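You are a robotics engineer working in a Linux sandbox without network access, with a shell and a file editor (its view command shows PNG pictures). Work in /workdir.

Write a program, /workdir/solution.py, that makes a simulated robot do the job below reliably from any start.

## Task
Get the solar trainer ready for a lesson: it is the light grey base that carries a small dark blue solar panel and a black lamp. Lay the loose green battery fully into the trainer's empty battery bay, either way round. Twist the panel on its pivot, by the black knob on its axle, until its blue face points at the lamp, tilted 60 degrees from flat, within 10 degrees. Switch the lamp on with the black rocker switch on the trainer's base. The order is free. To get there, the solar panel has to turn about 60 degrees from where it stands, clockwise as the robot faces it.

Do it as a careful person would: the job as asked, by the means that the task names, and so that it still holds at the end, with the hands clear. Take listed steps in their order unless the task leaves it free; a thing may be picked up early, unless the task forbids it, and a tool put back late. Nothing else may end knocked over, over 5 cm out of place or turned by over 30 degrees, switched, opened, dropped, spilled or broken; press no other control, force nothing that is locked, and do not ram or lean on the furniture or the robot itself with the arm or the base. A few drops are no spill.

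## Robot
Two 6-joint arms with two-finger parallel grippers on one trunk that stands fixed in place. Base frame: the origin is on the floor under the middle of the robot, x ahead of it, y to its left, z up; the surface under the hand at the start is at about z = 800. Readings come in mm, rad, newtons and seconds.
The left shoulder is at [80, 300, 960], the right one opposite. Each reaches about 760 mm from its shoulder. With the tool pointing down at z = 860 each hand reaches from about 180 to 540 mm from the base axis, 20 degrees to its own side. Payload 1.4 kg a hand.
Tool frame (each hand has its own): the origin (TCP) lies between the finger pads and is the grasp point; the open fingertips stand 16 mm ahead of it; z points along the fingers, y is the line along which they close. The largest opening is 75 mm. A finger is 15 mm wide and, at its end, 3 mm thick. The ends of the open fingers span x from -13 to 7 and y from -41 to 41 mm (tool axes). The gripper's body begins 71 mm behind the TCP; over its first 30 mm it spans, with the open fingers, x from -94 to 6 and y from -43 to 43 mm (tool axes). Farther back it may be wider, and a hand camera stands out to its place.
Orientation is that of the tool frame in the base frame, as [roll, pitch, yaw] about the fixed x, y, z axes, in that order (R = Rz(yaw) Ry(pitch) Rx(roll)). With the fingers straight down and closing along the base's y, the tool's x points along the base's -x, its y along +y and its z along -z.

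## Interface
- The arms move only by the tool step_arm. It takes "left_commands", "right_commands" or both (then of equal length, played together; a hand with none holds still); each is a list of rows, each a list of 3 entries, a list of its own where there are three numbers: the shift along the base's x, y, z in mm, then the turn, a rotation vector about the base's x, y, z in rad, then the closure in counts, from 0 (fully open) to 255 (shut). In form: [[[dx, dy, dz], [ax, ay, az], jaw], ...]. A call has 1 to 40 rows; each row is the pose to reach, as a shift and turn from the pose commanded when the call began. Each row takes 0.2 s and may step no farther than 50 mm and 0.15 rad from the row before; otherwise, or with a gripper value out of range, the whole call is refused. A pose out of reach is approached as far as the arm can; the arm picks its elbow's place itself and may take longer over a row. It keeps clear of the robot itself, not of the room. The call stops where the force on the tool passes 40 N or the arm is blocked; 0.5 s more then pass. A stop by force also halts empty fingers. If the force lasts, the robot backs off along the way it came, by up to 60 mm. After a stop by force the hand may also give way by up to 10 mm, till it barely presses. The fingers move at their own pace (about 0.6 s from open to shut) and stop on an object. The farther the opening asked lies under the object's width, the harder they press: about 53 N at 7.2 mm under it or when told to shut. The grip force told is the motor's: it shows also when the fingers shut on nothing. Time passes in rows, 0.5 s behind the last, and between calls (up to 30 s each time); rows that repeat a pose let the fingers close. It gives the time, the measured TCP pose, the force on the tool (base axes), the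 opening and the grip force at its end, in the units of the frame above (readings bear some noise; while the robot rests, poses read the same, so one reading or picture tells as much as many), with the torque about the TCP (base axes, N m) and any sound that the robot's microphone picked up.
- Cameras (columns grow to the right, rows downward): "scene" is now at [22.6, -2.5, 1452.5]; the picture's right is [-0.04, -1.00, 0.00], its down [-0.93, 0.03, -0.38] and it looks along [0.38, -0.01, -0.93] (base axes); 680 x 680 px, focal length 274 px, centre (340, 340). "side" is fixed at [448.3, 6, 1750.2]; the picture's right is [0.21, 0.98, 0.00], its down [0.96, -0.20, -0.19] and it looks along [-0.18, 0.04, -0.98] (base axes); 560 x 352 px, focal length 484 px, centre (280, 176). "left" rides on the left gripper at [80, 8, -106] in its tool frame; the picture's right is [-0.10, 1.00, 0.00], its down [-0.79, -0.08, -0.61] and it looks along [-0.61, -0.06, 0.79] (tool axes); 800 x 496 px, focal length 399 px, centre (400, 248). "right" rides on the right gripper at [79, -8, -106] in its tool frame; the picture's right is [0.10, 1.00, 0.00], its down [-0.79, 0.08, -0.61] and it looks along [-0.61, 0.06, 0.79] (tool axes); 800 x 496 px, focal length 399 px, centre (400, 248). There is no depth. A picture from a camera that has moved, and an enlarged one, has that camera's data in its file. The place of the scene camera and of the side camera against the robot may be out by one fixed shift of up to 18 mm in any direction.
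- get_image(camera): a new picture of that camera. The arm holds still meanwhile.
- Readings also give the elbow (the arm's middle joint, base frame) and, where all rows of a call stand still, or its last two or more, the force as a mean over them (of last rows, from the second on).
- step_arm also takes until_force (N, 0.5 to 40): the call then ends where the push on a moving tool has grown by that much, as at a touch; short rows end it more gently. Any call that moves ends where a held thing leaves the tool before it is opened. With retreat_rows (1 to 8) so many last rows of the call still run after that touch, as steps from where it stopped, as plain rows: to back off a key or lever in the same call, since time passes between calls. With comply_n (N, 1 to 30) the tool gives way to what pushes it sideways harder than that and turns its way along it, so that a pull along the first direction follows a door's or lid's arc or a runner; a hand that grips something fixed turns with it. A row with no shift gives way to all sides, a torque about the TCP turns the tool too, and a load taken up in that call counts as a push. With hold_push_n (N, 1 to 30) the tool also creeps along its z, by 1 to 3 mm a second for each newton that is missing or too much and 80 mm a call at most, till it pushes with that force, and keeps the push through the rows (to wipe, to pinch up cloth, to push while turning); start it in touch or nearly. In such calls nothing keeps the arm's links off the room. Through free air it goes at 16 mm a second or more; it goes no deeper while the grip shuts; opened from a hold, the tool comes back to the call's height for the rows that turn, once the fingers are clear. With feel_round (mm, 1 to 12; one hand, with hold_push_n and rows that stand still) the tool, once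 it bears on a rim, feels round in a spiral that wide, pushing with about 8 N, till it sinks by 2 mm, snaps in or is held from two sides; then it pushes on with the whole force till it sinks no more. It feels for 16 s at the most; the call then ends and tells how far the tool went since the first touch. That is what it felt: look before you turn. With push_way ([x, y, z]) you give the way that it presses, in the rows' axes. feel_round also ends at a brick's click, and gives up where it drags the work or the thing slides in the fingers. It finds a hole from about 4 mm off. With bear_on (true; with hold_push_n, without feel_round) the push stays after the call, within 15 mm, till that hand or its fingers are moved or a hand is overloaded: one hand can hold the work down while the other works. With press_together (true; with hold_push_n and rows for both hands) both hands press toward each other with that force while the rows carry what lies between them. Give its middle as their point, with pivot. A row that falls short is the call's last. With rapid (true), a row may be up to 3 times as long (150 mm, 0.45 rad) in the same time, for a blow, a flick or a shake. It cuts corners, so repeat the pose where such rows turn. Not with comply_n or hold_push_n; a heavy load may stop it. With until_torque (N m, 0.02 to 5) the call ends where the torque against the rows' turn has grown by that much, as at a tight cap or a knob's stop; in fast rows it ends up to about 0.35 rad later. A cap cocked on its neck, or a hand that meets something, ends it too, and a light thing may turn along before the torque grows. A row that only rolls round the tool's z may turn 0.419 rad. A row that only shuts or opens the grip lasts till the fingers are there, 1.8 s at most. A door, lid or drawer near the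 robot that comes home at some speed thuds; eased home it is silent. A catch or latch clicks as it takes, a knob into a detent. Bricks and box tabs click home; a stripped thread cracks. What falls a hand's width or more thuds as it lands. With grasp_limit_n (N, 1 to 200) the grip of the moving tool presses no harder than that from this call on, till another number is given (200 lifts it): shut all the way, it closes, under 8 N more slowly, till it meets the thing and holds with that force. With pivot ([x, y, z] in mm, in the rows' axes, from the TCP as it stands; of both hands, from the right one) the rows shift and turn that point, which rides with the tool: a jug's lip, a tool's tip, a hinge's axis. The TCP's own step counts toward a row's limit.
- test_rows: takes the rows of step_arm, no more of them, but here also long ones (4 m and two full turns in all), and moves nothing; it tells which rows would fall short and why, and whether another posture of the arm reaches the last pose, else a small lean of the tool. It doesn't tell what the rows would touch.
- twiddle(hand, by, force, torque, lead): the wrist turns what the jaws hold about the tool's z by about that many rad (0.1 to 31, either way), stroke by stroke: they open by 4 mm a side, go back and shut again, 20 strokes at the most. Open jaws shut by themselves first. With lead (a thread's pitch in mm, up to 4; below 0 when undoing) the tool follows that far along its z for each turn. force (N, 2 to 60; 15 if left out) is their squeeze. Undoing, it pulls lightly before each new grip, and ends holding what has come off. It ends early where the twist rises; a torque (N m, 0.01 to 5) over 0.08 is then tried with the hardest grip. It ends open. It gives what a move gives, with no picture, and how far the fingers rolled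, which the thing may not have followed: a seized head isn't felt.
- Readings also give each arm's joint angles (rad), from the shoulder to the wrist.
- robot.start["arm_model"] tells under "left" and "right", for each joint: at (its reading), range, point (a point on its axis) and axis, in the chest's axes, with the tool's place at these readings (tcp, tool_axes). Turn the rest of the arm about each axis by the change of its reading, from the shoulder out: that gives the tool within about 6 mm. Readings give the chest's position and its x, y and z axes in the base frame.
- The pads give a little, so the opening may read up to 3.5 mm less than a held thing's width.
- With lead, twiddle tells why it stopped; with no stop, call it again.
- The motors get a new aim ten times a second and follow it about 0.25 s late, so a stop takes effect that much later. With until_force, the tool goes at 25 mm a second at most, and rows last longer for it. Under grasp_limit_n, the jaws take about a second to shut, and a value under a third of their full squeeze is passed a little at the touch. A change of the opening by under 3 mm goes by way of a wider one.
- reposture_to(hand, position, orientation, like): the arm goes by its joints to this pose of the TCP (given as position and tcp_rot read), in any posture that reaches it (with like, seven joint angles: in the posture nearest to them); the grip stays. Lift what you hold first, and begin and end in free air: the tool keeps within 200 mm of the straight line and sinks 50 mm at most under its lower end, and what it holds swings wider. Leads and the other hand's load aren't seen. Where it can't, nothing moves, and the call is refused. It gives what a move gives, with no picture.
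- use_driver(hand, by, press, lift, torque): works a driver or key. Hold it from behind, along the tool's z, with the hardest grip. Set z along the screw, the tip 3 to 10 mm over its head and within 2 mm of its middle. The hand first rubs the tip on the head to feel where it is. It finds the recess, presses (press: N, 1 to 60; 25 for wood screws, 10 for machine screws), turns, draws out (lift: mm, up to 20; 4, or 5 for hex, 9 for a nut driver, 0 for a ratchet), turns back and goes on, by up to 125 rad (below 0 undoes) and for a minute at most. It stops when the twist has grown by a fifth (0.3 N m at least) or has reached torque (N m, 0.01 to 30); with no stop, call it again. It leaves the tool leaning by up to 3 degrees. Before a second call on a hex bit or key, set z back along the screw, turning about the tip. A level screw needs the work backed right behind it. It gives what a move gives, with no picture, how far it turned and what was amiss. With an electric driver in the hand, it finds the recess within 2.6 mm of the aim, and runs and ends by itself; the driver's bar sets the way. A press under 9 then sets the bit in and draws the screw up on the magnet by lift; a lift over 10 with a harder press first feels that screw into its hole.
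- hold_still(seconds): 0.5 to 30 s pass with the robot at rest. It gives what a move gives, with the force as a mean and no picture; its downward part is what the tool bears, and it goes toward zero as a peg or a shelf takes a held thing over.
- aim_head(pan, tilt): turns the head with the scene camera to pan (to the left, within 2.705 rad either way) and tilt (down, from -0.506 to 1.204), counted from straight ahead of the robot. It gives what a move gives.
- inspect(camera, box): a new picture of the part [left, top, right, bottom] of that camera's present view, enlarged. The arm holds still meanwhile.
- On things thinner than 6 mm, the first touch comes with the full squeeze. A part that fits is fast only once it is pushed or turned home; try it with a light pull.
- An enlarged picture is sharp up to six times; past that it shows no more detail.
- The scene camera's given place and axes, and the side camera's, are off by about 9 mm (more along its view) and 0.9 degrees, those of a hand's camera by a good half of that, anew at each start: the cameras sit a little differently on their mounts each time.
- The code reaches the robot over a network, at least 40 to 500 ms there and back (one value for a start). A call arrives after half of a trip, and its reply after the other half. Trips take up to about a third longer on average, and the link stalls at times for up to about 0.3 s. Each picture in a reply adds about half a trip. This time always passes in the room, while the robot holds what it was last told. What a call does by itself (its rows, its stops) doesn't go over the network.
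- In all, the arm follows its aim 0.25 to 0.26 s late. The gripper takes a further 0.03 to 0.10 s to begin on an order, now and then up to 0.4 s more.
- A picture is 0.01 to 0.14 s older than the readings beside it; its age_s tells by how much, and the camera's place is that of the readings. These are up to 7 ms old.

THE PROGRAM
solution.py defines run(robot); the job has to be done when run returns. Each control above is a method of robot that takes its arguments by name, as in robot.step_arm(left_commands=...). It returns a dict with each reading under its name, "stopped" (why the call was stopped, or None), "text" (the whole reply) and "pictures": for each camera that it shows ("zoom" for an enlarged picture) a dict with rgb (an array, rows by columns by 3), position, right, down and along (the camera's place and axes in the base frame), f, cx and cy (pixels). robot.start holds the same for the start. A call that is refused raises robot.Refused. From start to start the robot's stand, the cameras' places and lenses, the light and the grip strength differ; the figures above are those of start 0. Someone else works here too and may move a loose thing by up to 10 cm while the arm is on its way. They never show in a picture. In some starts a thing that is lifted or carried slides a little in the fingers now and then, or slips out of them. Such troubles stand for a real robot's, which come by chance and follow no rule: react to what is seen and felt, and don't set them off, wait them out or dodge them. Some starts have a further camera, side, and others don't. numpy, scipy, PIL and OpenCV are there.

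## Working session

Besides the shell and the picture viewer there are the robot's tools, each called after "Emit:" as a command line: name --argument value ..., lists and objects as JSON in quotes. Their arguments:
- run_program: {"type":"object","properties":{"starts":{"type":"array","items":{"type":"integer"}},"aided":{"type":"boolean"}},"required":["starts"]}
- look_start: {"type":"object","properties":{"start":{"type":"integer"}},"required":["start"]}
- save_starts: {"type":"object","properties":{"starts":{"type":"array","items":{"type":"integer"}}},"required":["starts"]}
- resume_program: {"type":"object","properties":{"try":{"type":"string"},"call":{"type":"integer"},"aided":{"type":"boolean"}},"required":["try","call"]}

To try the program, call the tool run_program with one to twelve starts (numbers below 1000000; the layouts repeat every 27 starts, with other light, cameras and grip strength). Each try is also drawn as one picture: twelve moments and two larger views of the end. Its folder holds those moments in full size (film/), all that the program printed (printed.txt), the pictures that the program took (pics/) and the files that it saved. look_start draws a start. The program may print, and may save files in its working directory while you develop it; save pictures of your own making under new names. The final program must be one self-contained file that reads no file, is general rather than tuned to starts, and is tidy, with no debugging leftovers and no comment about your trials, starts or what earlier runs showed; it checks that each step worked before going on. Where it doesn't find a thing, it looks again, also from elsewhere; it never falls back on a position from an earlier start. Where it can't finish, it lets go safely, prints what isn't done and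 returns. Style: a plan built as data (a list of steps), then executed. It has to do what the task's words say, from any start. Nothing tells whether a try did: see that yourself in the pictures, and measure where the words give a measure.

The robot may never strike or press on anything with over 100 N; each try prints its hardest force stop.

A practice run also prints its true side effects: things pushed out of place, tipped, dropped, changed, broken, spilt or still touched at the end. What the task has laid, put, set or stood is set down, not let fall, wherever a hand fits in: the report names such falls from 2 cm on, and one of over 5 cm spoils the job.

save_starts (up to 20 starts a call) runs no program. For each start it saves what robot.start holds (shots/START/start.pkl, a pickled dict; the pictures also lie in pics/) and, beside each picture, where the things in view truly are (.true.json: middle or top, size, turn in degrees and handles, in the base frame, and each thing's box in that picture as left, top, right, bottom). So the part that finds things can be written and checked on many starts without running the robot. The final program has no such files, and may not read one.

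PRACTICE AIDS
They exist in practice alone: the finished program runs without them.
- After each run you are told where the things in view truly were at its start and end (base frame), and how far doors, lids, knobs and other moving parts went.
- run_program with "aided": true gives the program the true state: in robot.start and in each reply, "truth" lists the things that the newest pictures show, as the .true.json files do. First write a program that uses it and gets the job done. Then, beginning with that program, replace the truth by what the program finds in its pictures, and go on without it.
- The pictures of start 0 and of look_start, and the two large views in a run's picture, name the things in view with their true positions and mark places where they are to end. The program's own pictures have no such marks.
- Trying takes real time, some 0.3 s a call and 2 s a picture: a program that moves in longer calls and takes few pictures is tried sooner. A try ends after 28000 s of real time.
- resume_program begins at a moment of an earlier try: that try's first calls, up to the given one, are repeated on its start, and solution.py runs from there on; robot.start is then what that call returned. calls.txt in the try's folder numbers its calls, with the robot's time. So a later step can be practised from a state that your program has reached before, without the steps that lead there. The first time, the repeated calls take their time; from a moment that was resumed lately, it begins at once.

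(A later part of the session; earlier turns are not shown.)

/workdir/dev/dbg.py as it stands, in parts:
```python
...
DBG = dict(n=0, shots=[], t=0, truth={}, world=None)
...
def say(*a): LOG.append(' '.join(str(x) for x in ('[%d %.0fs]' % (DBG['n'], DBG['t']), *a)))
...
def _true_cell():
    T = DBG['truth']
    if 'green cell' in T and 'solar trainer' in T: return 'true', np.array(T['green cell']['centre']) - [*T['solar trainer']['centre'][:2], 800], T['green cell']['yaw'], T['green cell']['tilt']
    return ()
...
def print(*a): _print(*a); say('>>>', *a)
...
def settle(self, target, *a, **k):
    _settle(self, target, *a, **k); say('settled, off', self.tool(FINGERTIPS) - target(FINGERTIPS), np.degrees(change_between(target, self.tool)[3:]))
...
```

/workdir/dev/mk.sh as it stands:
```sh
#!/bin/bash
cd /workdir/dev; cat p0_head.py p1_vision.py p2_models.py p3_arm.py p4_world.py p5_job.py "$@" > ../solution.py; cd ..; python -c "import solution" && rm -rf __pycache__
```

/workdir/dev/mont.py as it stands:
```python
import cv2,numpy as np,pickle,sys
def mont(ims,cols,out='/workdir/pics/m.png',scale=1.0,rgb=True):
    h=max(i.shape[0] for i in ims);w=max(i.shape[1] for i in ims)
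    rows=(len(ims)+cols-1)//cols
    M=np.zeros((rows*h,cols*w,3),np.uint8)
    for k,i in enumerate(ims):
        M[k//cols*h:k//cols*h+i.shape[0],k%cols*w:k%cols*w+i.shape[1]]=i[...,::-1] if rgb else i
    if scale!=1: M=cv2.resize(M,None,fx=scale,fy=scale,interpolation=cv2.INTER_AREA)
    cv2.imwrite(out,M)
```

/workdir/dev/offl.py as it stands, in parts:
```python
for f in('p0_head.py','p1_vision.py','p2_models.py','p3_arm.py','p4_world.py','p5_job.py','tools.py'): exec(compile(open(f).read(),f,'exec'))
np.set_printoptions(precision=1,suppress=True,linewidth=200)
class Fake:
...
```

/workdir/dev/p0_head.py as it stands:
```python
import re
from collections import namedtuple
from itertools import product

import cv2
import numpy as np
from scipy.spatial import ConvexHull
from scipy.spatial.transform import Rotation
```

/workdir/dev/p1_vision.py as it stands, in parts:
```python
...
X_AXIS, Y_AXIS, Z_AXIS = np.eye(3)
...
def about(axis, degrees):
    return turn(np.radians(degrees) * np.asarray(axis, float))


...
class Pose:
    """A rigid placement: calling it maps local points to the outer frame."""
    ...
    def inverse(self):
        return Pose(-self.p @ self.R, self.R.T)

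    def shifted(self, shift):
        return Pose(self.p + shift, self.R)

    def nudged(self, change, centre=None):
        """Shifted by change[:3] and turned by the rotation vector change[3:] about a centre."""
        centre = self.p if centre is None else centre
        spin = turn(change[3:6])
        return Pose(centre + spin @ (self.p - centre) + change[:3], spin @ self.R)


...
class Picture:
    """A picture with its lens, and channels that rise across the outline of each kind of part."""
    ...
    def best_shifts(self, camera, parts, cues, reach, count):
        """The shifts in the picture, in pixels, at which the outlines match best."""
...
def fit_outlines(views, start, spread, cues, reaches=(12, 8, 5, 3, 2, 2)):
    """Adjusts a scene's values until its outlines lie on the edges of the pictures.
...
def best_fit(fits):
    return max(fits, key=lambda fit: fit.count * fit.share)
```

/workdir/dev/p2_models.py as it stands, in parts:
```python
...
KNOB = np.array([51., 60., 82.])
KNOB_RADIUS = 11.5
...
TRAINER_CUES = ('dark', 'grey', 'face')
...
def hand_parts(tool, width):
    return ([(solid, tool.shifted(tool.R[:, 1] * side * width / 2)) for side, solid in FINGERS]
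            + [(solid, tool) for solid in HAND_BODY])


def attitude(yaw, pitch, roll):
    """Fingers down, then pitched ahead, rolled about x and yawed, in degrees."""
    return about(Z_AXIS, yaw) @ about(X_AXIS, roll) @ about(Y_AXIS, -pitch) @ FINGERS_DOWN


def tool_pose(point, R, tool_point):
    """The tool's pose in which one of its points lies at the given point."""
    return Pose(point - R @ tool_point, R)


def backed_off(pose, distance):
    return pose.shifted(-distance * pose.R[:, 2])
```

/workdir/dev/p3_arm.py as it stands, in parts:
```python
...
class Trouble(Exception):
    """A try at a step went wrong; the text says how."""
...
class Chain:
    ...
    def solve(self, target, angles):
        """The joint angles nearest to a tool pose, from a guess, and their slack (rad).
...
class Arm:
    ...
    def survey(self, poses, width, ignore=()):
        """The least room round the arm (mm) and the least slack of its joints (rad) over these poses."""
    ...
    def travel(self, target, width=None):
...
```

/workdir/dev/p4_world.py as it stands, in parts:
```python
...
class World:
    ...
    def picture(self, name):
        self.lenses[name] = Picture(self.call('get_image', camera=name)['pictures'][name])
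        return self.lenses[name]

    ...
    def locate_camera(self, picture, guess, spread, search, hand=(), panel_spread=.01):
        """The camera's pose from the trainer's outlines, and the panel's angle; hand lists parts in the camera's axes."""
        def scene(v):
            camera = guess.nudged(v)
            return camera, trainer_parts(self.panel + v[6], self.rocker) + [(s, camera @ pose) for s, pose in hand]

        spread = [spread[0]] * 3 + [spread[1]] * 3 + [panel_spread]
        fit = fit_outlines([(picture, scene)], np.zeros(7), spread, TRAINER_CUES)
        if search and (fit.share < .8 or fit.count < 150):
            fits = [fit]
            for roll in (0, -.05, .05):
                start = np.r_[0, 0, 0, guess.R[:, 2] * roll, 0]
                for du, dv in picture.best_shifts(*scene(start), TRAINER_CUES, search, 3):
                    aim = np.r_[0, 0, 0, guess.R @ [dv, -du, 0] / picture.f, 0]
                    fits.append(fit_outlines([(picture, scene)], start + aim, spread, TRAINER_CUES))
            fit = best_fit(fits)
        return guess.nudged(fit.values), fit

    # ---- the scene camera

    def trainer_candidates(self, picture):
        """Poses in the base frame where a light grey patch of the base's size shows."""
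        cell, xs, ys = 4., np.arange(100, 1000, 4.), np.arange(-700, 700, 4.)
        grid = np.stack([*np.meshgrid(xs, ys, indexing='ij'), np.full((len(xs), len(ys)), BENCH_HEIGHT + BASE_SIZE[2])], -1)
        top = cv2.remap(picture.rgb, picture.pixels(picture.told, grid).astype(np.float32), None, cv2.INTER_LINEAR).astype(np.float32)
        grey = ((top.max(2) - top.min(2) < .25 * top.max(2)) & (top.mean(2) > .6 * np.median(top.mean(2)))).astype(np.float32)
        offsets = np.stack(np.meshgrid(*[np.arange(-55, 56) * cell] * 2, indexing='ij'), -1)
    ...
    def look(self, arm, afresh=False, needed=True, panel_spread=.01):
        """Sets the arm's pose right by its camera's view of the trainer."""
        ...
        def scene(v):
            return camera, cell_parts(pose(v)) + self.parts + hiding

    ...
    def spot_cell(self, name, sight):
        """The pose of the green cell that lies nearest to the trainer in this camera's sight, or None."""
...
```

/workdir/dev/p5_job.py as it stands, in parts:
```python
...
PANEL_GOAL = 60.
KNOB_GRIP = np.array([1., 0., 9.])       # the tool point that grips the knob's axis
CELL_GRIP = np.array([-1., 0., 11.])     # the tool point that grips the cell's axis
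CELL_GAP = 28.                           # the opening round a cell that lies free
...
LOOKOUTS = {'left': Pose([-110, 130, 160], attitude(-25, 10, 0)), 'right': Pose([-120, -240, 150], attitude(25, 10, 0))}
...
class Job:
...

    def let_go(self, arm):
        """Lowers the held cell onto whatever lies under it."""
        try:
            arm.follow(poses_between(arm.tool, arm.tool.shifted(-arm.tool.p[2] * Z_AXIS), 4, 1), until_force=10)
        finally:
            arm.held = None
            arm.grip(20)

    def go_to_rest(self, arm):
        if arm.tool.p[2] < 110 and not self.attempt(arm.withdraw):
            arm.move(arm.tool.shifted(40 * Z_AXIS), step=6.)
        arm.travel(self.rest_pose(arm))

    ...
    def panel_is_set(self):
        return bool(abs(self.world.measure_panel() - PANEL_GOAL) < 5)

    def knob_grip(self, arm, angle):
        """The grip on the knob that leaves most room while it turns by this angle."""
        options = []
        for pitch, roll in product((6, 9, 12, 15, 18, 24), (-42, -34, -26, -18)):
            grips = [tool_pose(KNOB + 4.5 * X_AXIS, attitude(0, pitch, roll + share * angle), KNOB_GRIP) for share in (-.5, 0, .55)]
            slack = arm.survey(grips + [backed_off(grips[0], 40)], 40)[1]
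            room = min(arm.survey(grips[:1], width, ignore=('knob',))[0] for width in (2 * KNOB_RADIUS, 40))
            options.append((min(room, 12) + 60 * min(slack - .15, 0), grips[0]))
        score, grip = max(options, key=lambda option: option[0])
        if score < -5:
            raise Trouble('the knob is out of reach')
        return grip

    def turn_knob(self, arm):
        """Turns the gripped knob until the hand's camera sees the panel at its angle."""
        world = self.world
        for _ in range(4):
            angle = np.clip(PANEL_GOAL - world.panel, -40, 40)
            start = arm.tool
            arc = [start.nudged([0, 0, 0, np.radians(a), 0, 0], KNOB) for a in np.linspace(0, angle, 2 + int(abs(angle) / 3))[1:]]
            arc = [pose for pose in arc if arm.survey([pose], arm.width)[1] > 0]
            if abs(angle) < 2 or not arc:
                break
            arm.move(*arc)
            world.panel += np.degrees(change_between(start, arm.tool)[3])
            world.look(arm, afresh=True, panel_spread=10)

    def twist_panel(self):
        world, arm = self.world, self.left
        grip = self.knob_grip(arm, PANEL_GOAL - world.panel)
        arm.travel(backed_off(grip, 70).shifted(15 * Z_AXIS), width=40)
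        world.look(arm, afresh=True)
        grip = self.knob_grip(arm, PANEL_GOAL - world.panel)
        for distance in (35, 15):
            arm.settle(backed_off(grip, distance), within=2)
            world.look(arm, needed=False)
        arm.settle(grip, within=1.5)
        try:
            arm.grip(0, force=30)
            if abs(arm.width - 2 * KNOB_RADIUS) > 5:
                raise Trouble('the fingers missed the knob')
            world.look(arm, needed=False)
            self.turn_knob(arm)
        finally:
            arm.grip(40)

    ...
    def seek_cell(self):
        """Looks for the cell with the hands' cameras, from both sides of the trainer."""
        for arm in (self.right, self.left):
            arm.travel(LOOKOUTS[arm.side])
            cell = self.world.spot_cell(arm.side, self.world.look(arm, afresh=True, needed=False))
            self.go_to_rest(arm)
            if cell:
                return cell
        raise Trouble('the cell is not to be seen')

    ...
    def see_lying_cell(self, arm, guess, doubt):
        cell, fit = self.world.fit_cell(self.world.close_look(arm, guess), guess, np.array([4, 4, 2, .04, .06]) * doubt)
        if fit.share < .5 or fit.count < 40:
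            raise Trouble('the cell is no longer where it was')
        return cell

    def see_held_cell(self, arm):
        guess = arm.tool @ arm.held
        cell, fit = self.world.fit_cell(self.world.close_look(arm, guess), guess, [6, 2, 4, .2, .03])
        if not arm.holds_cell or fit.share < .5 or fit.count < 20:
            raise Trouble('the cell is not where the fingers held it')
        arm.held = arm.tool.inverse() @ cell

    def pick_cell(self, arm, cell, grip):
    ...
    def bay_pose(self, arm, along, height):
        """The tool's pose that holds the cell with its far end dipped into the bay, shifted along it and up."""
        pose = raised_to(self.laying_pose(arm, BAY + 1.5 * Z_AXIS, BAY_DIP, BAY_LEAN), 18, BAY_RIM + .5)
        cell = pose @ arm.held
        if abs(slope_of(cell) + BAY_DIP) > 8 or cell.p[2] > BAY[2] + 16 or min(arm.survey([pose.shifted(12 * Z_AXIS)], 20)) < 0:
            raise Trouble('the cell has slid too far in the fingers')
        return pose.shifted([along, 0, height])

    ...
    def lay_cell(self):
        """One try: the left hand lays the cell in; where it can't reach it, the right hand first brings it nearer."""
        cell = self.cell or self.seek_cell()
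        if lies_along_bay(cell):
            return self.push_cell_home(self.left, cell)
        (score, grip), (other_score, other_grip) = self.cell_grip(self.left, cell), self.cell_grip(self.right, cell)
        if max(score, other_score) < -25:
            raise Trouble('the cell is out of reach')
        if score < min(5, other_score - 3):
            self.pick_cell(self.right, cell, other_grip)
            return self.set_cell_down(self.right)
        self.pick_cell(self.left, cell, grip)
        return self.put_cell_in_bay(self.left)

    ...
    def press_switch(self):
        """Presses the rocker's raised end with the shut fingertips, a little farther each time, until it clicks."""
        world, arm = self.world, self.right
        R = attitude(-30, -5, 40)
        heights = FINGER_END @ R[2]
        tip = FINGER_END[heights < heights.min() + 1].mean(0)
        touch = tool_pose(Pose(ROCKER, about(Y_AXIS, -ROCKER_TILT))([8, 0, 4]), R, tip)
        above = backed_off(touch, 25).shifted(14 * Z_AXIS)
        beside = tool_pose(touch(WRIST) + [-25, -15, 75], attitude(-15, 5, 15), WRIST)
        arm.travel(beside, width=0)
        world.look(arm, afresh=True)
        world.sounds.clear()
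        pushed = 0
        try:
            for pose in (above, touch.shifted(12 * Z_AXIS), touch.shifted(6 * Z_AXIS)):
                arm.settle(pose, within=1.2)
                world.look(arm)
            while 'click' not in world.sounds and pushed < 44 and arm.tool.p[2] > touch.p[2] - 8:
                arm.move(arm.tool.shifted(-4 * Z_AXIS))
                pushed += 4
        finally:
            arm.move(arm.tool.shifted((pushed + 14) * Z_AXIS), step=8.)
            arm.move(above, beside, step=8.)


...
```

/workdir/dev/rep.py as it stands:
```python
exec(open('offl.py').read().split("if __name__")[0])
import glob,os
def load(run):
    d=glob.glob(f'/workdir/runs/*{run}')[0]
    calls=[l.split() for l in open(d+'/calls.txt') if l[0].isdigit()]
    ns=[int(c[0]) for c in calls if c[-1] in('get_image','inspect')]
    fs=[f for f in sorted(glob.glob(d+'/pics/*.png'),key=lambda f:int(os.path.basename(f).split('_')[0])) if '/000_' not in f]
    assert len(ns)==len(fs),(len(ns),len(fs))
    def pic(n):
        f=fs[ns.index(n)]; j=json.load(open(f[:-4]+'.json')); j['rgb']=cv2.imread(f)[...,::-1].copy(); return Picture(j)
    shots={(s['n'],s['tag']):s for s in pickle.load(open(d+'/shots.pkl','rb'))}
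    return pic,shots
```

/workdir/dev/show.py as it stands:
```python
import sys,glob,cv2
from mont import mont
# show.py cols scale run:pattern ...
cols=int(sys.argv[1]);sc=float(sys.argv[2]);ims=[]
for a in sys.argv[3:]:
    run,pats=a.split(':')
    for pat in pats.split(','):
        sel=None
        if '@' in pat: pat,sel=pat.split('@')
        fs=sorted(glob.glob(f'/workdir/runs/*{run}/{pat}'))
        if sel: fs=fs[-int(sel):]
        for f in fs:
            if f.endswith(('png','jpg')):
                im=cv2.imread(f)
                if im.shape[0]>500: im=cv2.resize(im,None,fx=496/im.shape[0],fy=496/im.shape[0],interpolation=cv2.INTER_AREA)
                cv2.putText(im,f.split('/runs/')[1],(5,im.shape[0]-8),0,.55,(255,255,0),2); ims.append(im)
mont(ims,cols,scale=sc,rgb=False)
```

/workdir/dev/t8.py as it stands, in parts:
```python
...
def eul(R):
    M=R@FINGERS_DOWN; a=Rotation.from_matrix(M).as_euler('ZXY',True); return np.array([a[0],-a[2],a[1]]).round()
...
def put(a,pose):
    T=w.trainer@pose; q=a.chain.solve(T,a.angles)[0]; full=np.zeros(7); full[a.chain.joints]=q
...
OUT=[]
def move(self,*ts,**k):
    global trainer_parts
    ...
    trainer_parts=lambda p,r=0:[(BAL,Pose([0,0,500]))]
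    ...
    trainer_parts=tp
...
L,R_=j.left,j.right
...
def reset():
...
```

```bash
cd /workdir/dev; awk '/^\[(1[0-9]|2[0-9]|3[0-5]) /' ../runs/011_start5/log.txt | grep -v "settled" | cut -c1-110 | head -32
```

```text
[10 9s] cam 0.99/802 [ 0. -0.  0.] [0. 0. 0.] panel 0.0
[10 9s] panel 0.1 0.0
[11 18s]    l 26 [ 263.4 -103.2  -34.5] tip [ 34.2 119.  127.3] F -6 -3 0 w 39.9
[12 18s] cam 0.44/96 [-20.7  -4.    5. ] [ 4.3 -3.6  2.7] panel 0.1
[12 18s] >>> twist panel: the left camera does not make out the trainer
[12 18s] == clear_hands
[13 25s]    l 28 [-261.   102.5   32.7] tip [-227.3  228.3  148.7] F 0 -1 -1 w 39.9
[14 25s] cam 0.98/801 [-0. -0.  0.] [ 0.  0. -0.] panel 0.1
[14 25s] panel 0.1 0.0
[15 32s]    l 27 [ 266.9 -100.6  -29.5] tip [ 42.3 121.6 130.4] F -6 -3 0 w 39.9
[16 32s] cam 0.93/180 [-8.2  4.8 -7.3] [ 1.7 -5.4 -1.4] panel 0.1
[17 36s]    l 12 [  8.4 -40.2 -29.4] tip [44.5 86.2 95.1] F 6 3 -1 w 39.9
[18 38s]    l 4 [-0.2 -1.4  3.9] tip [44.6 85.7 94.8] F 2 1 -1 w 39.9
[19 39s]    l 4 [-0.9 -0.3 -0.9] tip [44.4 85.7 98.7] F -2 0 -1 w 39.9
[20 39s] cam 0.84/145 [-0.1  0.4  2.6] [-0.7  0.3 -0.1] panel 0.1
[21 42s]    l 7 [  7.9 -15.8 -15.5] tip [52.1 68.1 97.1] F -2 -1 2 w 39.9
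[22 44s]    l 5 [ 0.8  4.  -8.5] tip [53.5 70.4 87.5] F 0 0 1 w 39.9
[23 44s] cam 0.86/141 [ 1.3 -2.   1.4] [ 0.7  0.1 -0.3] panel 0.1
[24 47s]    l 6 [  3.2 -13.5  -7.7] tip [58.9 57.6 79.3] F -1 1 1 w 39.9
[25 49s]    l 5 [0.9 2.8 6.6] tip [59.8 58.8 80.5] F 1 0 0 w 39.9
[26 51s]    l 4 [0. 0. 0.] tip [60.3 58.4 80.9] F 1 0 0 w 23.6
[26 51s] grip (0,) 23.6 28.5 tip [59.3 58.  80.6]
[27 51s] cam 0.67/101 [-0.9  0.4 -0. ] [-0.1 -0.  -0.2] panel 0.1
[28 56s]    l 17 [-0.  -4.8  3.4] tip [55.6 60.6 79. ] F -2 2 0 w 23.7
[29 56s] cam 0.92/294 [6.7 0.9 4.4] [-0.4  1.8 -0.7] panel 39.3
[30 59s]    l 10 [-0.  -2.9  0.4] tip [59.8 62.8 80.1] F -3 3 -1 w 23.7
[31 59s] cam 0.93/240 [ 1.8 -1.8  1.9] [-0.4  1.  -0.1] panel 60.0
[32 61s]    l 4 [0. 0. 0.] tip [61.3 59.4 80.2] F -4 3 -1 w 39.8
[32 61s] grip (40,) 39.8 0.3 tip [60.4 59.4 79.8]
[32 61s] == clear_hands
[33 65s]    l 12 [-25.2 -20.6  50.8] tip [ 36.1  37.8 133.6] F -4 3 -2 w 39.6
[34 70s]    l 23 [-260.5  197.3   21.6] tip [-229.5  231.9  149.2] F -1 0 -1 w 39.6
```

```bash
cd /workdir/dev; head -9 ../runs/011_start6/log.txt | cut -c1-120; awk '/^\[(8[6-9]|9[0-9]|10[0-9]|11[0-9]|12[0-9]|13[0-2]) /' ../runs/011_start6/log.txt | grep -v "settled\|cell 0" | cut -c1-110 | tail -42;  python show.py 2 0.8 '011_start5:ov_012*,ov_016*'
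```

```text
[1 3s]    l 13 [-126.6   57.2   79.7] tip [277.  361.3 154.7] F 2 -1 0 w 75.1
[1 3s] settled, off [2.9 1.3 1. ] [ 0.4 -0.2  0.2]
[2 3s] mount left [  74.     7.8 -100.5]
[3 7s]    r 12 [-57.5 -78.3  65.1] tip [ 254.5 -380.   138.8] F 2 0 0 w 75.1
[3 7s] settled, off [0.5 0.  0.1] [-0.4  0.2 -0.1]
[4 7s] mount right [ 75.8  -7.9 -98.6]
[7 9s] cam 0.96/780 [-10.2 -21.8  22. ] [0.4 0.4 1.5] panel 0.0
[7 9s] trainer [457.1 147.6 800. ] [0.  0.  0.6]
[8 9s] cam 0.95/770 [ 0.   0.1 -0.1] [-0.  0. -0.] panel 0.0
[99 165s]    l 5 [-3.7  2.3 -6.4] tip [56.  58.1 79. ] F 2 0 -1 w 39.8
[100 167s]    l 4 [ 1.6 -2.   2.2] tip [56.6 57.  83. ] F -4 -1 -1 w 39.8
[101 169s]    l 4 [0. 0. 0.] tip [57.1 58.1 80.9] F -4 0 0 w 23.6
[101 169s] grip (0,) 23.6 29.4 tip [56.1 58.  80.9]
[102 169s] cam 0.65/104 [-1.1  1.2 -0.6] [-0.2 -0.4  0.1] panel 0.2
[103 174s]    l 17 [ 0.1 -5.2  5.3] tip [56.  62.2 80.8] F -7 1 -3 w 23.6
[104 174s] cam 0.98/318 [ 1.  -3.9 -0.6] [0.4 0.  0.5] panel 41.1
[105 178s]    l 10 [ 0.  -3.1  0.9] tip [57.5 61.2 81.1] F -6 3 -3 w 23.6
[106 178s] cam 0.98/325 [-0.8 -1.  -1.6] [-0.  -0.3  0.1] panel 60.2
[107 180s]    l 4 [0. 0. 0.] tip [57.4 61.5 79.4] F -2 1 -1 w 39.7
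[107 180s] grip (40,) 39.7 0.1 tip [56.4 61.5 79.4]
[107 180s] == clear_hands
[108 184s]    l 12 [-17.3 -31.2  50.6] tip [ 41.3  30.2 133.3] F 1 -1 0 w 39.7
[109 190s]    l 22 [-224.2  186.6   21.4] tip [-178.7  213.9  153.5] F 2 -1 0 w 39.7
[110 190s] cam 0.79/640 [-0.2 -0.3 -0.1] [ 0. -0.  0.] panel 60.2
[110 190s] panel 67.7 67.5
[111 196s]    l 22 [ 232.2 -102.9   -5.9] tip [ 49.2 101.7 154.5] F -6 -1 -2 w 39.7
[112 196s] cam 0.73/220 [-0.5  2.3  2.8] [-0.1  0.1 -0.3] panel 67.7
[113 201s]    l 13 [  7.  -24.8 -52.2] tip [ 57.1  79.  109.6] F 0 0 2 w 39.7
[114 202s]    l 4 [-2.4  1.1  1.2] tip [ 53.6  79.3 104.3] F 2 0 1 w 39.7
[115 204s]    l 4 [0.4 1.8 4.9] tip [ 51.8  79.8 105.8] F -3 0 -2 w 39.7
[116 204s] cam 0.70/197 [ 1.8 -1.7 -0.5] [0.  0.5 0.1] panel 67.7
[117 207s]    l 7 [  1.8 -12.6 -14. ] tip [54.9 67.2 89.7] F 4 1 -1 w 39.7
[118 209s]    l 4 [1.6 1.8 2.3] tip [57.4 69.  88.7] F 7 0 0 w 39.7
[119 211s]    l 4 [-2.  -3.2 -1. ] tip [54.4 67.2 92.1] F -4 0 -1 w 39.7
[120 211s] cam 0.66/175 [-3.1  0.2  2.8] [ 0.5 -0.1  0.5] panel 67.7
[121 214s]    l 7 [  4.8 -10.9 -16.6] tip [59.1 58.2 84.8] F -2 0 1 w 39.7
[122 216s]    l 4 [-1.   2.1 -4.1] tip [58.1 58.5 79.8] F 0 0 1 w 39.7
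[123 218s]    l 4 [0. 0. 0.] tip [56.8 57.2 77.8] F -5 0 0 w 22.8
[123 218s] grip (0,) 22.8 30.3 tip [55.8 57.1 77.8]
[124 218s] cam 0.57/100 [-0.4  0.5 -0.1] [-0.2 -0.1 -0.1] panel 67.7
[125 221s]    l 6 [-0.   0.7 -0.7] tip [56.5 57.4 79. ] F 1 0 1 w 22.8
[126 221s] cam 0.64/94 [-0.7  1.8  1.2] [-1.   0.  -1.6] panel 63.9
[127 224s]    l 5 [-0.   0.5 -0.3] tip [53.5 55.3 81.8] F 0 -1 0 w 22.8
[128 224s] cam 0.62/92 [ 1.1  3.  -0.2] [-0.7  0.3 -0.8] panel 60.1
[129 227s]    l 4 [0. 0. 0.] tip [53.3 57.  82.2] F -4 -2 1 w 40.0
[129 227s] grip (40,) 40.0 0.1 tip [52.3 56.9 82.2]
[129 227s] == clear_hands
[130 231s]    l 15 [-6.  62.2 49.9] tip [ 46.4 119.1 130.5] F -7 -3 -1 w 40.0
[131 236s]    l 24 [-230.5   83.5   27. ] tip [-179.1  214.   152.4] F 3 2 1 w 40.0
[132 236s] cam 0.79/639 [ 0.2 -0.2 -0. ] [0. 0. 0.] panel 60.1
[132 236s] panel 56.8 56.6
```

View /workdir/pics/m.png

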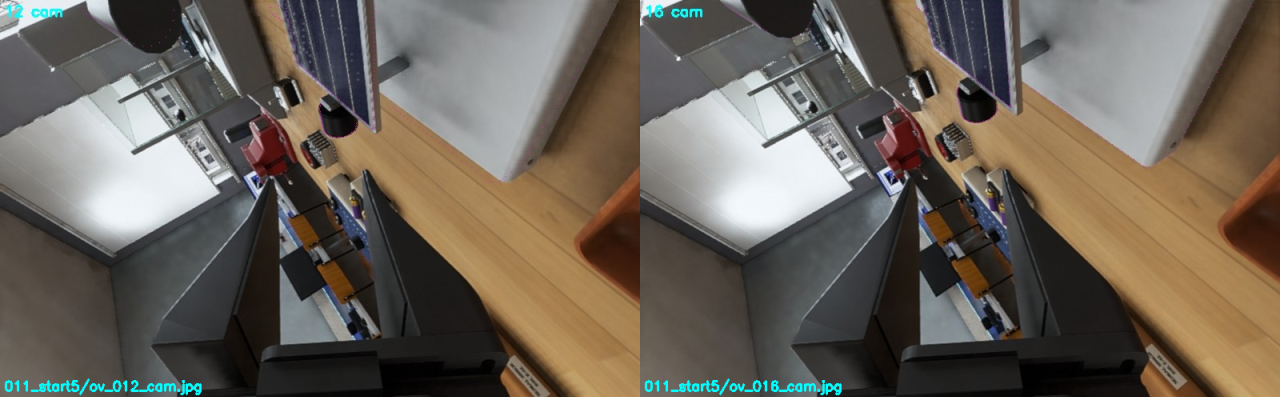

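```bash
cd /workdir/dev; cat > t9.py <<'E'
import sys; sys.argv=['',0]
exec(open('t8.py').read().split("if len(sys.argv)>2")[0])
for p,yaw in (((457.1,147.6),.6),((450,130),0),((430,150),2),((430,110),-2),((470,110),0),((520,110),2),((480,200),0),((520,200),-2),((520,150),0)):
    w.trainer=Pose([*p,800],about(Z_AXIS,yaw)); w.panel=0; reset()
    try:
        g=j.knob_grip(L,60); h=backed_off(g,70).shifted(15*Z_AXIS)
        print(p,eul(g.R),[np.round([x[0],np.degrees(x[1])]).tolist() for x in (L.survey([q],40,('knob',)) for q in (g,backed_off(g,35),h))],end=' ')
        print(np.degrees(L.chain.solve(w.trainer@h,L.angles)[0]).round(),end=' ')
        L.travel(h,40); print(OUT)
    except Trouble as e: print(e)
print(np.degrees(L.chain.limits).round().tolist())
E
python t9.py
```

```text
layout [450. 130. 800.] [630.0, -229.0, 992.0]
(457.1, 147.6) [ -0.   6. -64.] [[10.0, 17.0], [11.0, 13.0], [-100.0, -9.0]] [-16.  63.  41.  88.  27. -22.] the left arm has no clear way
(450, 130) [ -0.   6. -56.] [[10.0, 20.0], [11.0, 17.0], [29.0, 7.0]] [-12.  53.  53.  81.  34. -12.] ['29/7/99']
(430, 150) [ -0.   6. -56.] [[10.0, 25.0], [11.0, 22.0], [29.0, 10.0]] [-15.  47.  64.  78.  34. -15.] ['26/10/99']
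(430, 110) [ -0.   6. -56.] [[10.0, 23.0], [11.0, 21.0], [29.0, 12.0]] [ -9.  48.  62.  76.  34. -11.] ['28/12/99']
(470, 110) [ -0.   9. -72.] [[8.0, 16.0], [8.0, 16.0], [20.0, 12.0]] [-13.  60.  54.  76.  18. -14.] ['20/12/99']
(520, 110) [  0.  18. -72.] [[3.0, 21.0], [3.0, 19.0], [17.0, 17.0]] [-13.  49.  77.  29.  19.  21.] ['17/15/99']
(480, 200) [  0.  12. -56.] [[6.0, 14.0], [7.0, 10.0], [-100.0, -8.0]] [-20.  64.  32.  88.  34. -17.] the left arm has no clear way
(520, 200) [ -0.  24. -48.] [[2.0, 18.0], [2.0, 18.0], [33.0, 15.0]] [-17.  47.  59.  59.  39.  -1.] ['31/15/99']
(520, 150) [ -0.  24. -48.] [[2.0, 23.0], [2.0, 24.0], [33.0, 22.0]] [-11.  39.  73.  44.  42.  10.] ['31/23/99']
[[-148.0, 173.0], [-88.0, 118.0], [2.0, 175.0], [-88.0, 88.0], [2.0, 178.0], [-118.0, 118.0]]
```

```bash
cd /workdir/dev; python - <<'E'
s=open('p4_world.py').read()
a=s.index("        spread = [spread[0]] * 3"); b=s.index("    # ---- the scene camera")
s=s[:a]+'''        def fit_from(start):
            return fit_outlines([(picture, scene)], start, [spread[0]] * 3 + [spread[1]] * 3 + [panel_spread], TRAINER_CUES)

        shifts = [np.r_[sign * spread[0] * axis, 0, 0, 0, 0] for axis in guess.R.T for sign in (-1, 1)]
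        rolls = [np.r_[0, 0, 0, share * spread[1] * guess.R[:, 2], 0] for share in (0, -1, 1)]
        fit = fit_from(np.zeros(7))
        for start in rolls + shifts if search else ():
            if fit.share > .88 and fit.count > 110 or fit.share > .6 and spread[0] < 5:
                break
            aims = [np.r_[0, 0, 0, guess.R @ [dv, -du, 0] / picture.f, 0]
                    for du, dv in picture.best_shifts(*scene(start), TRAINER_CUES, search, 3)]
            fit = best_fit([fit] + [fit_from(start + aim) for aim in aims])
        return guess.nudged(fit.values), fit

'''+s[b:]
open('p4_world.py','w').write(s)
E
cat > t10.py <<'E'
exec(open('rep.py').read())
import time
w=Job(Fake(0)).world; rng=np.random.default_rng(1)
st=Fake(0).start; rp=Pose(st['left_position'],Rotation.from_euler('xyz',st['left_tcp_rot']).as_matrix()); mt=rp.inverse()@Picture(st['pictures']['left']).told
for run,n,panel in (('011_start5',16,0),('010_start2',12,0),('011_start8',12,0)):
    pic,shots=load(run); p=pic(n); cam=Pose(*shots[n,'cam']['cam']); w.panel=panel; hand=hand_parts(mt.inverse(),40); out=[];t=time.time()
    for k in range(12):
        g=cam.nudged(np.r_[rng.normal(size=3)*9,rng.normal(size=3)*.05],cam(mt.inverse().p))
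        c,f=w.locate_camera(p,g,(15,.06),90,hand); out.append('%.2f/%.0f'%(f.share,np.linalg.norm(c(cam.inverse()(KNOB))-KNOB)))
    print(run,*out,'%.1fs'%((time.time()-t)/12))
E
python t10.py
```

```text
011_start5 0.93/0 0.93/0 0.93/0 0.93/0 0.93/0 0.93/0 0.93/0 0.93/0 0.93/0 0.93/0 0.93/0 0.92/0 0.2s
010_start2 0.94/0 0.95/0 0.94/0 0.94/0 0.95/0 0.94/0 0.94/0 0.95/0 0.94/0 0.94/0 0.94/0 0.94/0 0.2s
011_start8 0.77/0 0.72/0 0.71/1 0.55/7 0.77/0 0.72/1 0.78/0 0.76/0 0.39/19 0.61/3 0.77/0 0.77/0 1.7s
```

```bash
cd /workdir/dev; cat > t11.py <<'E'
import sys; sys.argv=['',0]
exec(open('t8.py').read().split("if len(sys.argv)>2")[0])
for p in ((450,130),(500,180),(500,130)):
    w.trainer=Pose([*p,800]); w.panel=0; reset(); print(p)
    for pitch in (6,9,12,15,18,21):
        row=[]
        for lag in (72,64,56,48,40,32):
            gs=[tool_pose(KNOB+4.5*X_AXIS,attitude(0,pitch,-lag+s*60),KNOB_GRIP) for s in (0,.5,1.05)]
            sl=L.survey(gs[::-1]+[backed_off(gs[0],30),backed_off(gs[0],50).shifted(10*Z_AXIS)],40)[1]
            r0=min(L.survey(gs[:1],wd,('knob',))[0] for wd in (23,40)); r1=L.survey(gs[2:],40,('knob','frame','face'))[0]
            row.append('%4.0f%4.0f%4.0f'%(r0,r1,np.degrees(sl)))
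        print('%2d'%pitch,' |'.join(row))
E
python t11.py
```

```text
layout [450. 130. 800.] [630.0, -229.0, 992.0]
(450, 130)
 6    9  12   3 |  10  14  11 |  10  12   9 |  10  10   5 |  10-100  -8 |  10-100 -27
 9    7  12  16 |   8  14  15 |   8  12  13 |   8  11  10 |   9  10   6 |   9  10  -6
12    5  11  16 |   5  14  18 |   6  12  16 |   6  11  14 |   7  10  11 |   9  10   7
15    3  12  15 |   4  14  21 |   4  12  19 |   5  11  17 |   5   9  15 |   8  10  11
18    0  12  16 |   2  14  24 |   3  12  22 |   3  10  20 |   3   9  18 |   7   9  15
21   -0  12  16 |   0  14  24 |   2  12  25 |   2  10  23 |   3  10  21 |   5   9  18
(500, 180)
 6 -100  12  -8 |  10  14 -10 |  10  12  -8 |  10-100  -6 |  10-100  -9 |  10-100 -11
 9    7  12 -24 |   8  14  -7 |   8  12 -19 |   8  11-136 |   9  10 -10 |   9-100  -7
12    5  11  -9 |   5  14  -2 |   6  12   3 |   6  11   1 |   7-100  -7 |   9  10-141
15    3  12   6 |   4  14   9 |   4  12  10 |   5  11   7 |   5   9   5 |   8  10   1
18    0  12  15 |   2  14  15 |   3  12  14 |   3  10  12 |   3   9  11 |   7   9   8
21   -0  12  15 |   0  14  19 |   2  12  17 |   2  10  16 |   3  10  15 |   5   9  13
(500, 130)
 6    9  12 -18 |  10  14 -98 |  10-100  -8 |  10-100 -10 |  10-100 -13 |  10-100 -17
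 9    7  12  -3 |   8  14-130 |   8  12-135 |   8-100  -7 |   9-100 -10 |   9-100 -13
12    5  11   6 |   5  14   2 |   6  12-138 |   6  11-141 |   7-100  -6 |   9-100  -9
15    3  12  11 |   4  14   8 |   4  12   5 |   5  11  -1 |   5   9  -3 |   8-100  -6
18    0  12  15 |   2  14  13 |   3  12  10 |   3  10   7 |   3   9   2 |   7   9-148
21   -0  12  17 |   0  14  16 |   2  12  14 |   2  10  12 |   3  10   8 |   5   9   5
```

```bash
cd /workdir/dev; python - <<'E'
s=open('p5_job.py').read()
a=s.index("    def knob_grip("); b=s.index("    def turn_knob(")
s=s[:a]+'''    def knob_grip(self, arm):
        """The grip on the knob that leaves most room and reach while the panel turns to its angle."""
        panel, options = self.world.panel, []
        for pitch, behind in product((6, 9, 12, 15, 18, 21, 25), (40, 48, 56, 64)):
            grip, *later = [tool_pose(KNOB + 4.5 * X_AXIS, attitude(0, pitch, angle - behind), KNOB_GRIP)
                            for angle in np.linspace(panel, PANEL_GOAL + 3, 3)]
            slack = arm.survey([*later[::-1], grip, backed_off(grip, 50).shifted(10 * Z_AXIS)], KNOB_GAP)[1]
            room = min(arm.survey([grip], width, ignore=('knob',))[0] for width in (2 * KNOB_RADIUS, KNOB_GAP))
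            options.append((min(room, 8) + 60 * min(slack - .17, 0) - .1 * abs(behind - 52), grip))
        score, grip = max(options, key=lambda option: option[0])
        if score < -8:
            raise Trouble('the knob is out of reach')
        return grip

'''+s[b:]
s=s.replace("""        grip = self.knob_grip(arm, PANEL_GOAL - world.panel)
        arm.travel(backed_off(grip, 70).shifted(15 * Z_AXIS), width=40)
        world.look(arm, afresh=True)
        grip = self.knob_grip(arm, PANEL_GOAL - world.panel)
        for distance in (35, 15):
""","""        self.look_out(arm, KNOB_GAP)
        grip = self.knob_grip(arm)
        arm.travel(backed_off(grip, 50).shifted(10 * Z_AXIS))
        world.look(arm, afresh=True)
        for distance in (30, 14):
""").replace("arm.grip(40)","arm.grip(KNOB_GAP)").replace("CELL_GRIP = np","KNOB_GAP = 40.                           # the opening round the knob\nCELL_GRIP = np")
s=s.replace("""    def let_go(""",'''    def look_out(self, arm, width):
        """Takes the hand to where its camera sees the whole trainer, which sets the arm's pose right."""
        arm.travel(LOOKOUTS[arm.side], width)
        return self.world.look(arm, afresh=True)

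    def let_go(''')
s=s.replace("""            arm.travel(LOOKOUTS[arm.side])
            cell = self.world.spot_cell(arm.side, self.world.look(arm, afresh=True, needed=False))
""","""            cell = self.world.spot_cell(arm.side, self.look_out(arm, CELL_GAP))
""")
s=s.replace("- PANEL_GOAL) < 5)","- PANEL_GOAL) < 6)")
s=s.replace("""        arm.travel(beside, width=0)
""","""        self.look_out(arm, 0)
        arm.travel(beside)
""")
s=s.replace("""            self.pick_cell(self.right, cell, other_grip)
""","""            self.look_out(self.right, CELL_GAP)
            self.pick_cell(self.right, cell, other_grip)
""")
s=s.replace("if fit.share < .5 or fit.count < 40:","if fit.share < .35 or fit.count < 35:")
open('p5_job.py','w').write(s)
E
cat > t9.py <<'E'
import sys; sys.argv=['',0]
exec(open('t8.py').read().split("if len(sys.argv)>2")[0])
w.sounds=type('S',(list,),dict(clear=lambda s:0))(['click'])
for p,yaw in (((457.1,147.6),.6),((450,130),0),((430,110),-2),((520,110),2),((480,200),0),((520,200),-2),((500,180),0),((500,130),0)):
  for panel in (0,68):
    w.trainer=Pose([*p,800],about(Z_AXIS,yaw)); w.panel=panel; reset()
    try:
        j.look_out(L,40); g=j.knob_grip(L); h=backed_off(g,50).shifted(10*Z_AXIS)
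        print(p,eul(g.R),end=' ')
        L.travel(h); L.move(backed_off(g,30)); put(L,g.nudged([0,0,0,np.radians(60-panel),0,0],KNOB)); w.panel=60; j.go_to_rest(L); OUT.append('|')
        if not panel: j.press_switch(); j.go_to_rest(R_)
        print(*OUT)
    except Trouble as e: print(e)
E
python t9.py
```

```text
layout [450. 130. 800.] [630.0, -229.0, 992.0]
(457.1, 147.6) [ -0.   9. -48.] 56/26/99 18/17/99 9/18/99 7/6/99 27/5/99 | 68/26/97 24/21/51 17/22/43 12/24/50 6/25/56 19/24/57 17/21/43 29/20/42 47/20/33
(457.1, 147.6) [-0. 15. 20.] 41/26/99 12/10/99 6/12/99 5/12/99 23/12/99 |
(450, 130) [ -0.   9. -48.] 56/26/99 19/19/99 9/21/99 7/7/99 24/6/99 | 68/27/97 24/25/51 17/25/44 12/28/51 6/28/55 19/27/57 17/25/44 29/23/42 47/23/34
(450, 130) [-0. 15. 20.] 41/26/99 12/9/99 6/12/99 5/11/99 19/11/99 |
(430, 110) [ -0.   6. -56.] 56/26/99 13/19/99 11/20/99 6/7/99 26/7/99 | 68/27/97 24/28/51 17/31/43 12/34/50 6/34/53 19/33/54 17/31/43 29/29/42 47/29/34
(430, 110) [0. 9. 4.] 41/26/99 11/9/99 8/13/99 8/10/99 24/10/99 |
(520, 110) [  0.  25. -48.] 56/23/99 16/23/99 1/28/99 0/7/99 24/7/99 | 68/23/99 24/7/53 17/7/49 12/10/56 6/11/61 19/10/61 17/6/49 27/11/52 42/18/55
(520, 110) [-0. 25.  4.] 41/23/99 7/12/99 -1/13/99 -1/16/99 19/16/99 |
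(480, 200) [ -0.  12. -40.] 56/24/99 22/10/99 9/12/99 6/5/99 25/5/99 | 68/21/96 24/11/49 17/12/39 12/15/46 6/15/53 19/14/53 17/11/39 29/9/40 47/9/30
(480, 200) [-0. 15. 20.] 41/24/99 12/10/99 6/11/99 5/10/99 24/10/99 |
(520, 200) [ -0.  21. -48.] 56/22/99 17/11/99 3/12/99 2/10/99 22/10/99 | 68/17/96 24/-5/49 17/-2/39 12/5/46 6/5/53 19/4/53 17/-5/39 27/4/46 42/12/49
(520, 200) [ 0. 21. 12.] 41/22/99 8/10/99 1/11/99 1/11/99 22/11/99 |
(500, 180) [  0.  15. -56.] 56/24/99 11/11/99 5/12/99 5/3/99 24/3/99 | 68/21/97 24/8/50 17/8/41 12/12/48 6/12/55 19/12/55 17/7/41 29/5/41 47/5/32
(500, 180) [-0. 21. 20.] 41/24/99 11/12/99 3/13/99 2/14/99 22/14/99 |
(500, 130) [ -0.  18. -56.] 56/24/99 11/22/99 3/22/99 3/6/99 23/6/99 | 68/24/98 24/14/52 17/14/45 12/17/52 6/18/59 19/17/59 17/14/45 29/12/43 47/12/35
(500, 130) [-0. 25. 20.] 41/24/99 10/12/99 1/14/99 0/16/99 21/16/99 |
```

```bash
cd /workdir/dev; cat > fault.py <<'E'

# ---- forced faults (development only)
FAULT = dict(n=0, relay=0)
def _layout(job):
    c = DBG['truth']['solar trainer']['centre']; return 0 if c[0] < 475 else 1 if c[1] > 155 else 2
_grip = Job.cell_grip
def cell_grip(self, arm, cell):
    s, g = _grip(self, arm, cell)
    if _layout(self) == 0 and arm.side == 'left' and not FAULT['relay']: FAULT['relay'] = 1; s = -20
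    say('grip score', arm.side, round(s, 1)); return s, g
Job.cell_grip = cell_grip
_put = Job.put_cell_in_bay
def put_cell_in_bay(self, arm):
    FAULT['n'] += 1
    if FAULT['n'] > 1: return _put(self, arm)
    lay = _layout(self)
    arm.travel(self.bay_pose(arm, -95, 10)); self.world.look(arm, afresh=True); self.see_held_cell(arm)
    arm.settle(self.bay_pose(arm, -90, 14))
    along, aside, h = [(-12, 32, 6), (-9, 0, 1), (7, 0, 7)][lay]
    for height in (14, h):
        arm.settle(self.bay_pose(arm, along, height).shifted([0, aside, 0])); self.world.look(arm); self.see_held_cell(arm)
    arm.grip(20); arm.held = None
Job.put_cell_in_bay = put_cell_in_bay
E
./mk.sh dbg.py fault.py
```

```text
(no output)
```

Emit:
run_program --starts '[12,10,11]' --aided true

```text
start 12: the program ran to its end; ended at 345 s after 192 calls; force stops 0; side effects: none; picture: runs/012_start12/film.png
truly, at the start (base frame, mm): green cell middle [335.0, -130.0, 807.0], turned -90.0 degrees; solar trainer right cell bay top [415.0, 87.0, 830.0], turned 90.0 degrees; solar panel middle [445.0, 190.0, 882.0], turned to 0.0 degrees (shut 0.0, open 80.0); solar trainer lamp switch middle [489.0, 20.0, 835.0], turned to -7.0 degrees (shut -7.0, open 7.0); distance sensor middle [428.0, 358.0, 811.0], turned 89.0 degrees; servo middle [431.0, 426.0, 825.0], turned 92.0 degrees; rover kit tray middle [440.0, 470.0, 815.0], turned 90.0 degrees; robot wheel middle [492.0, 454.0, 816.0], turned 89.0 degrees; solar trainer middle [450.0, 130.0, 896.0], turned 90.0 degrees; motor driver module middle [418.0, 490.0, 809.0], turned 91.0 degrees; small motor middle [504.0, 514.0, 812.0], turned 90.0 degrees; red cell middle [415.0, 53.0, 837.0], turned -90.0 degrees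; small motor middle [503.0, 553.0, 812.0], turned 90.0 degrees; balance pan middle [628.0, -330.0, 893.0], turned 90.0 degrees; lab balance side door middle [630.0, -229.0, 992.0], slid to 0.0 (shut 0.0, open 108.0); purple cell middle [767.0, 124.0, 837.0], turned -90.0 degrees
truly, at the end (base frame, mm): green cell middle [416.0, 87.0, 837.0], turned -90.0 degrees; solar trainer right cell bay top [415.0, 87.0, 830.0], turned 90.0 degrees; solar panel middle [445.0, 190.0, 882.0], turned to 60.2 degrees (shut 0.0, open 80.0); solar trainer lamp switch middle [489.0, 20.0, 835.0], turned to 6.9 degrees (shut -7.0, open 7.0); distance sensor middle [428.0, 358.0, 811.0], turned 89.0 degrees; servo middle [431.0, 426.0, 825.0], turned 92.0 degrees; rover kit tray middle [440.0, 470.0, 815.0], turned 90.0 degrees; robot wheel middle [492.0, 454.0, 816.0], turned 89.0 degrees; solar trainer middle [450.0, 130.0, 896.0], turned 90.0 degrees; red cell middle [415.0, 53.0, 837.0], turned -90.0 degrees; balance pan middle [628.0, -330.0, 893.0], turned 90.0 degrees; lab balance side door middle [630.0, -229.0, 992.0], slid to 0.0 (shut 0.0, open 108.0)
truly, parts that move: solar panel turns from 0 (shut) to 80 (open) degrees: 0 at the start, 0 to 66 on the way, 60.2 at the end; solar trainer lamp switch turns from -7 (shut) to 7 (open) degrees: -7 at the start, -7 to 7 on the way, 6.9 at the end; lab balance side door slides from 0 (shut) to 108 (open) mm: 0 at the start, 0 to 0 on the way, 0 at the end; dynamo crank turns from 0 (shut) to 360 (open) degrees: 0 at the start, 0 to 0 on the way, 0 at the end; lab balance tare button slides from 0 (shut) to 2 (open) mm: -0 at the start, -0 to -0 on the way, -0 at the end
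Done: the panel faces the lamp at 60 degrees; the green battery lies in its bay; the lamp is on

start 10: the program ran to its end; ended at 192 s after 126 calls; force stops 0; side effects: none; picture: runs/012_start10/film.png
truly, at the start (base frame, mm): green cell middle [385.0, -80.0, 807.0], turned -90.0 degrees; solar trainer right cell bay top [465.0, 137.0, 830.0], turned 90.0 degrees; solar panel middle [495.0, 240.0, 882.0], turned to 0.0 degrees (shut 0.0, open 80.0); solar trainer lamp switch middle [539.0, 70.0, 835.0], turned to -7.0 degrees (shut -7.0, open 7.0); distance sensor middle [478.0, 408.0, 811.0], turned 89.0 degrees; solar trainer middle [500.0, 180.0, 896.0], turned 90.0 degrees; servo middle [481.0, 476.0, 825.0], turned 92.0 degrees; red cell middle [465.0, 103.0, 837.0], turned -90.0 degrees; rover kit tray middle [490.0, 520.0, 815.0], turned 90.0 degrees; motor driver module middle [468.0, 540.0, 809.0], turned 91.0 degrees; robot wheel middle [542.0, 504.0, 816.0], turned 89.0 degrees; small motor middle [554.0, 564.0, 812.0], turned 90.0 degrees; small motor middle [553.0, 603.0, 812.0], turned 90.0 degrees; lab balance side door middle [680.0, -179.0, 992.0], slid to 0.0 (shut 0.0, open 108.0); purple cell middle [817.0, 174.0, 837.0], turned -90.0 degrees
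truly, at the end (base frame, mm): green cell middle [467.0, 136.0, 837.0], turned -91.0 degrees; solar trainer right cell bay top [465.0, 137.0, 830.0], turned 90.0 degrees; solar panel middle [495.0, 240.0, 882.0], turned to 59.5 degrees (shut 0.0, open 80.0); solar trainer lamp switch middle [539.0, 70.0, 835.0], turned to 7.0 degrees (shut -7.0, open 7.0); distance sensor middle [478.0, 408.0, 811.0], turned 89.0 degrees; servo middle [481.0, 476.0, 825.0], turned 92.0 degrees; solar trainer middle [500.0, 180.0, 896.0], turned 90.0 degrees; motor driver module middle [468.0, 540.0, 809.0], turned 91.0 degrees; rover kit tray middle [490.0, 520.0, 815.0], turned 90.0 degrees; red cell middle [465.0, 103.0, 837.0], turned -90.0 degrees; robot wheel middle [542.0, 504.0, 816.0], turned 89.0 degrees; small motor middle [554.0, 564.0, 812.0], turned 90.0 degrees; small motor middle [553.0, 603.0, 812.0], turned 90.0 degrees; balance pan middle [679.0, -280.0, 893.0], turned 90.0 degrees
truly, parts that move: solar panel turns from 0 (shut) to 80 (open) degrees: 0 at the start, 0 to 59.5 on the way, 59.5 at the end; solar trainer lamp switch turns from -7 (shut) to 7 (open) degrees: -7 at the start, -7 to 7 on the way, 7 at the end; lab balance side door slides from 0 (shut) to 108 (open) mm: 0 at the start, 0 to 0 on the way, 0 at the end; dynamo crank turns from 0 (shut) to 360 (open) degrees: 0 at the start, 0 to 0 on the way, 0 at the end
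Done: the panel faces the lamp at 60 degrees; the green battery lies in its bay; the lamp is on

start 11: the program ran to its end; ended at 222 s after 122 calls; force stops 0; side effects: none; picture: runs/012_start11/film.png
truly, at the start (base frame, mm): green cell middle [385.0, -130.0, 807.0], turned -90.0 degrees; solar trainer right cell bay top [465.0, 87.0, 830.0], turned 90.0 degrees; solar panel middle [495.0, 190.0, 882.0], turned to 0.0 degrees (shut 0.0, open 80.0); solar trainer lamp switch middle [539.0, 20.0, 835.0], turned to -7.0 degrees (shut -7.0, open 7.0); distance sensor middle [478.0, 358.0, 811.0], turned 89.0 degrees; servo middle [481.0, 426.0, 825.0], turned 92.0 degrees; rover kit tray middle [490.0, 470.0, 815.0], turned 90.0 degrees; motor driver module middle [468.0, 490.0, 809.0], turned 91.0 degrees; solar trainer middle [500.0, 130.0, 896.0], turned 90.0 degrees; robot wheel middle [542.0, 454.0, 816.0], turned 89.0 degrees; red cell middle [465.0, 53.0, 837.0], turned -90.0 degrees; small motor middle [554.0, 514.0, 812.0], turned 90.0 degrees; small motor middle [553.0, 553.0, 812.0], turned 90.0 degrees; balance pan middle [679.0, -330.0, 893.0], turned 90.0 degrees; lab balance side door middle [680.0, -229.0, 992.0], slid to 0.0 (shut 0.0, open 108.0)
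truly, at the end (base frame, mm): green cell middle [463.0, 86.0, 837.0], turned -89.0 degrees; solar trainer right cell bay top [465.0, 87.0, 830.0], turned 90.0 degrees; solar panel middle [495.0, 190.0, 882.0], turned to 61.2 degrees (shut 0.0, open 80.0); solar trainer lamp switch middle [539.0, 20.0, 835.0], turned to 7.0 degrees (shut -7.0, open 7.0); distance sensor middle [478.0, 358.0, 811.0], turned 89.0 degrees; servo middle [481.0, 426.0, 825.0], turned 92.0 degrees; motor driver module middle [468.0, 490.0, 809.0], turned 91.0 degrees; rover kit tray middle [490.0, 470.0, 815.0], turned 90.0 degrees; robot wheel middle [542.0, 454.0, 816.0], turned 89.0 degrees; small motor middle [554.0, 514.0, 812.0], turned 90.0 degrees; solar trainer middle [500.0, 130.0, 896.0], turned 90.0 degrees; small motor middle [553.0, 553.0, 812.0], turned 90.0 degrees; red cell middle [465.0, 53.0, 837.0], turned -90.0 degrees; balance pan middle [679.0, -330.0, 893.0], turned 90.0 degrees; lab balance side door middle [680.0, -229.0, 992.0], slid to 0.0 (shut 0.0, open 108.0)
truly, parts that move: solar panel turns from 0 (shut) to 80 (open) degrees: 0 at the start, 0 to 61.2 on the way, 61.2 at the end; solar trainer lamp switch turns from -7 (shut) to 7 (open) degrees: -7 at the start, -7 to 7 on the way, 7 at the end; lab balance side door slides from 0 (shut) to 108 (open) mm: 0 at the start, 0 to 0 on the way, 0 at the end; dynamo crank turns from 0 (shut) to 360 (open) degrees: 0 at the start, 0 to 0 on the way, 0 at the end; lab balance tare button slides from 0 (shut) to 2 (open) mm: -0 at the start, -0 to -0 on the way, -0 at the end; logic trainer a switch turns from -7 (shut) to 7 (open) degrees: -7 at the start, -7 to -7 on the way, -7 at the end
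Done: the panel faces the lamp at 60 degrees; the green battery lies in its bay; the lamp is on
```

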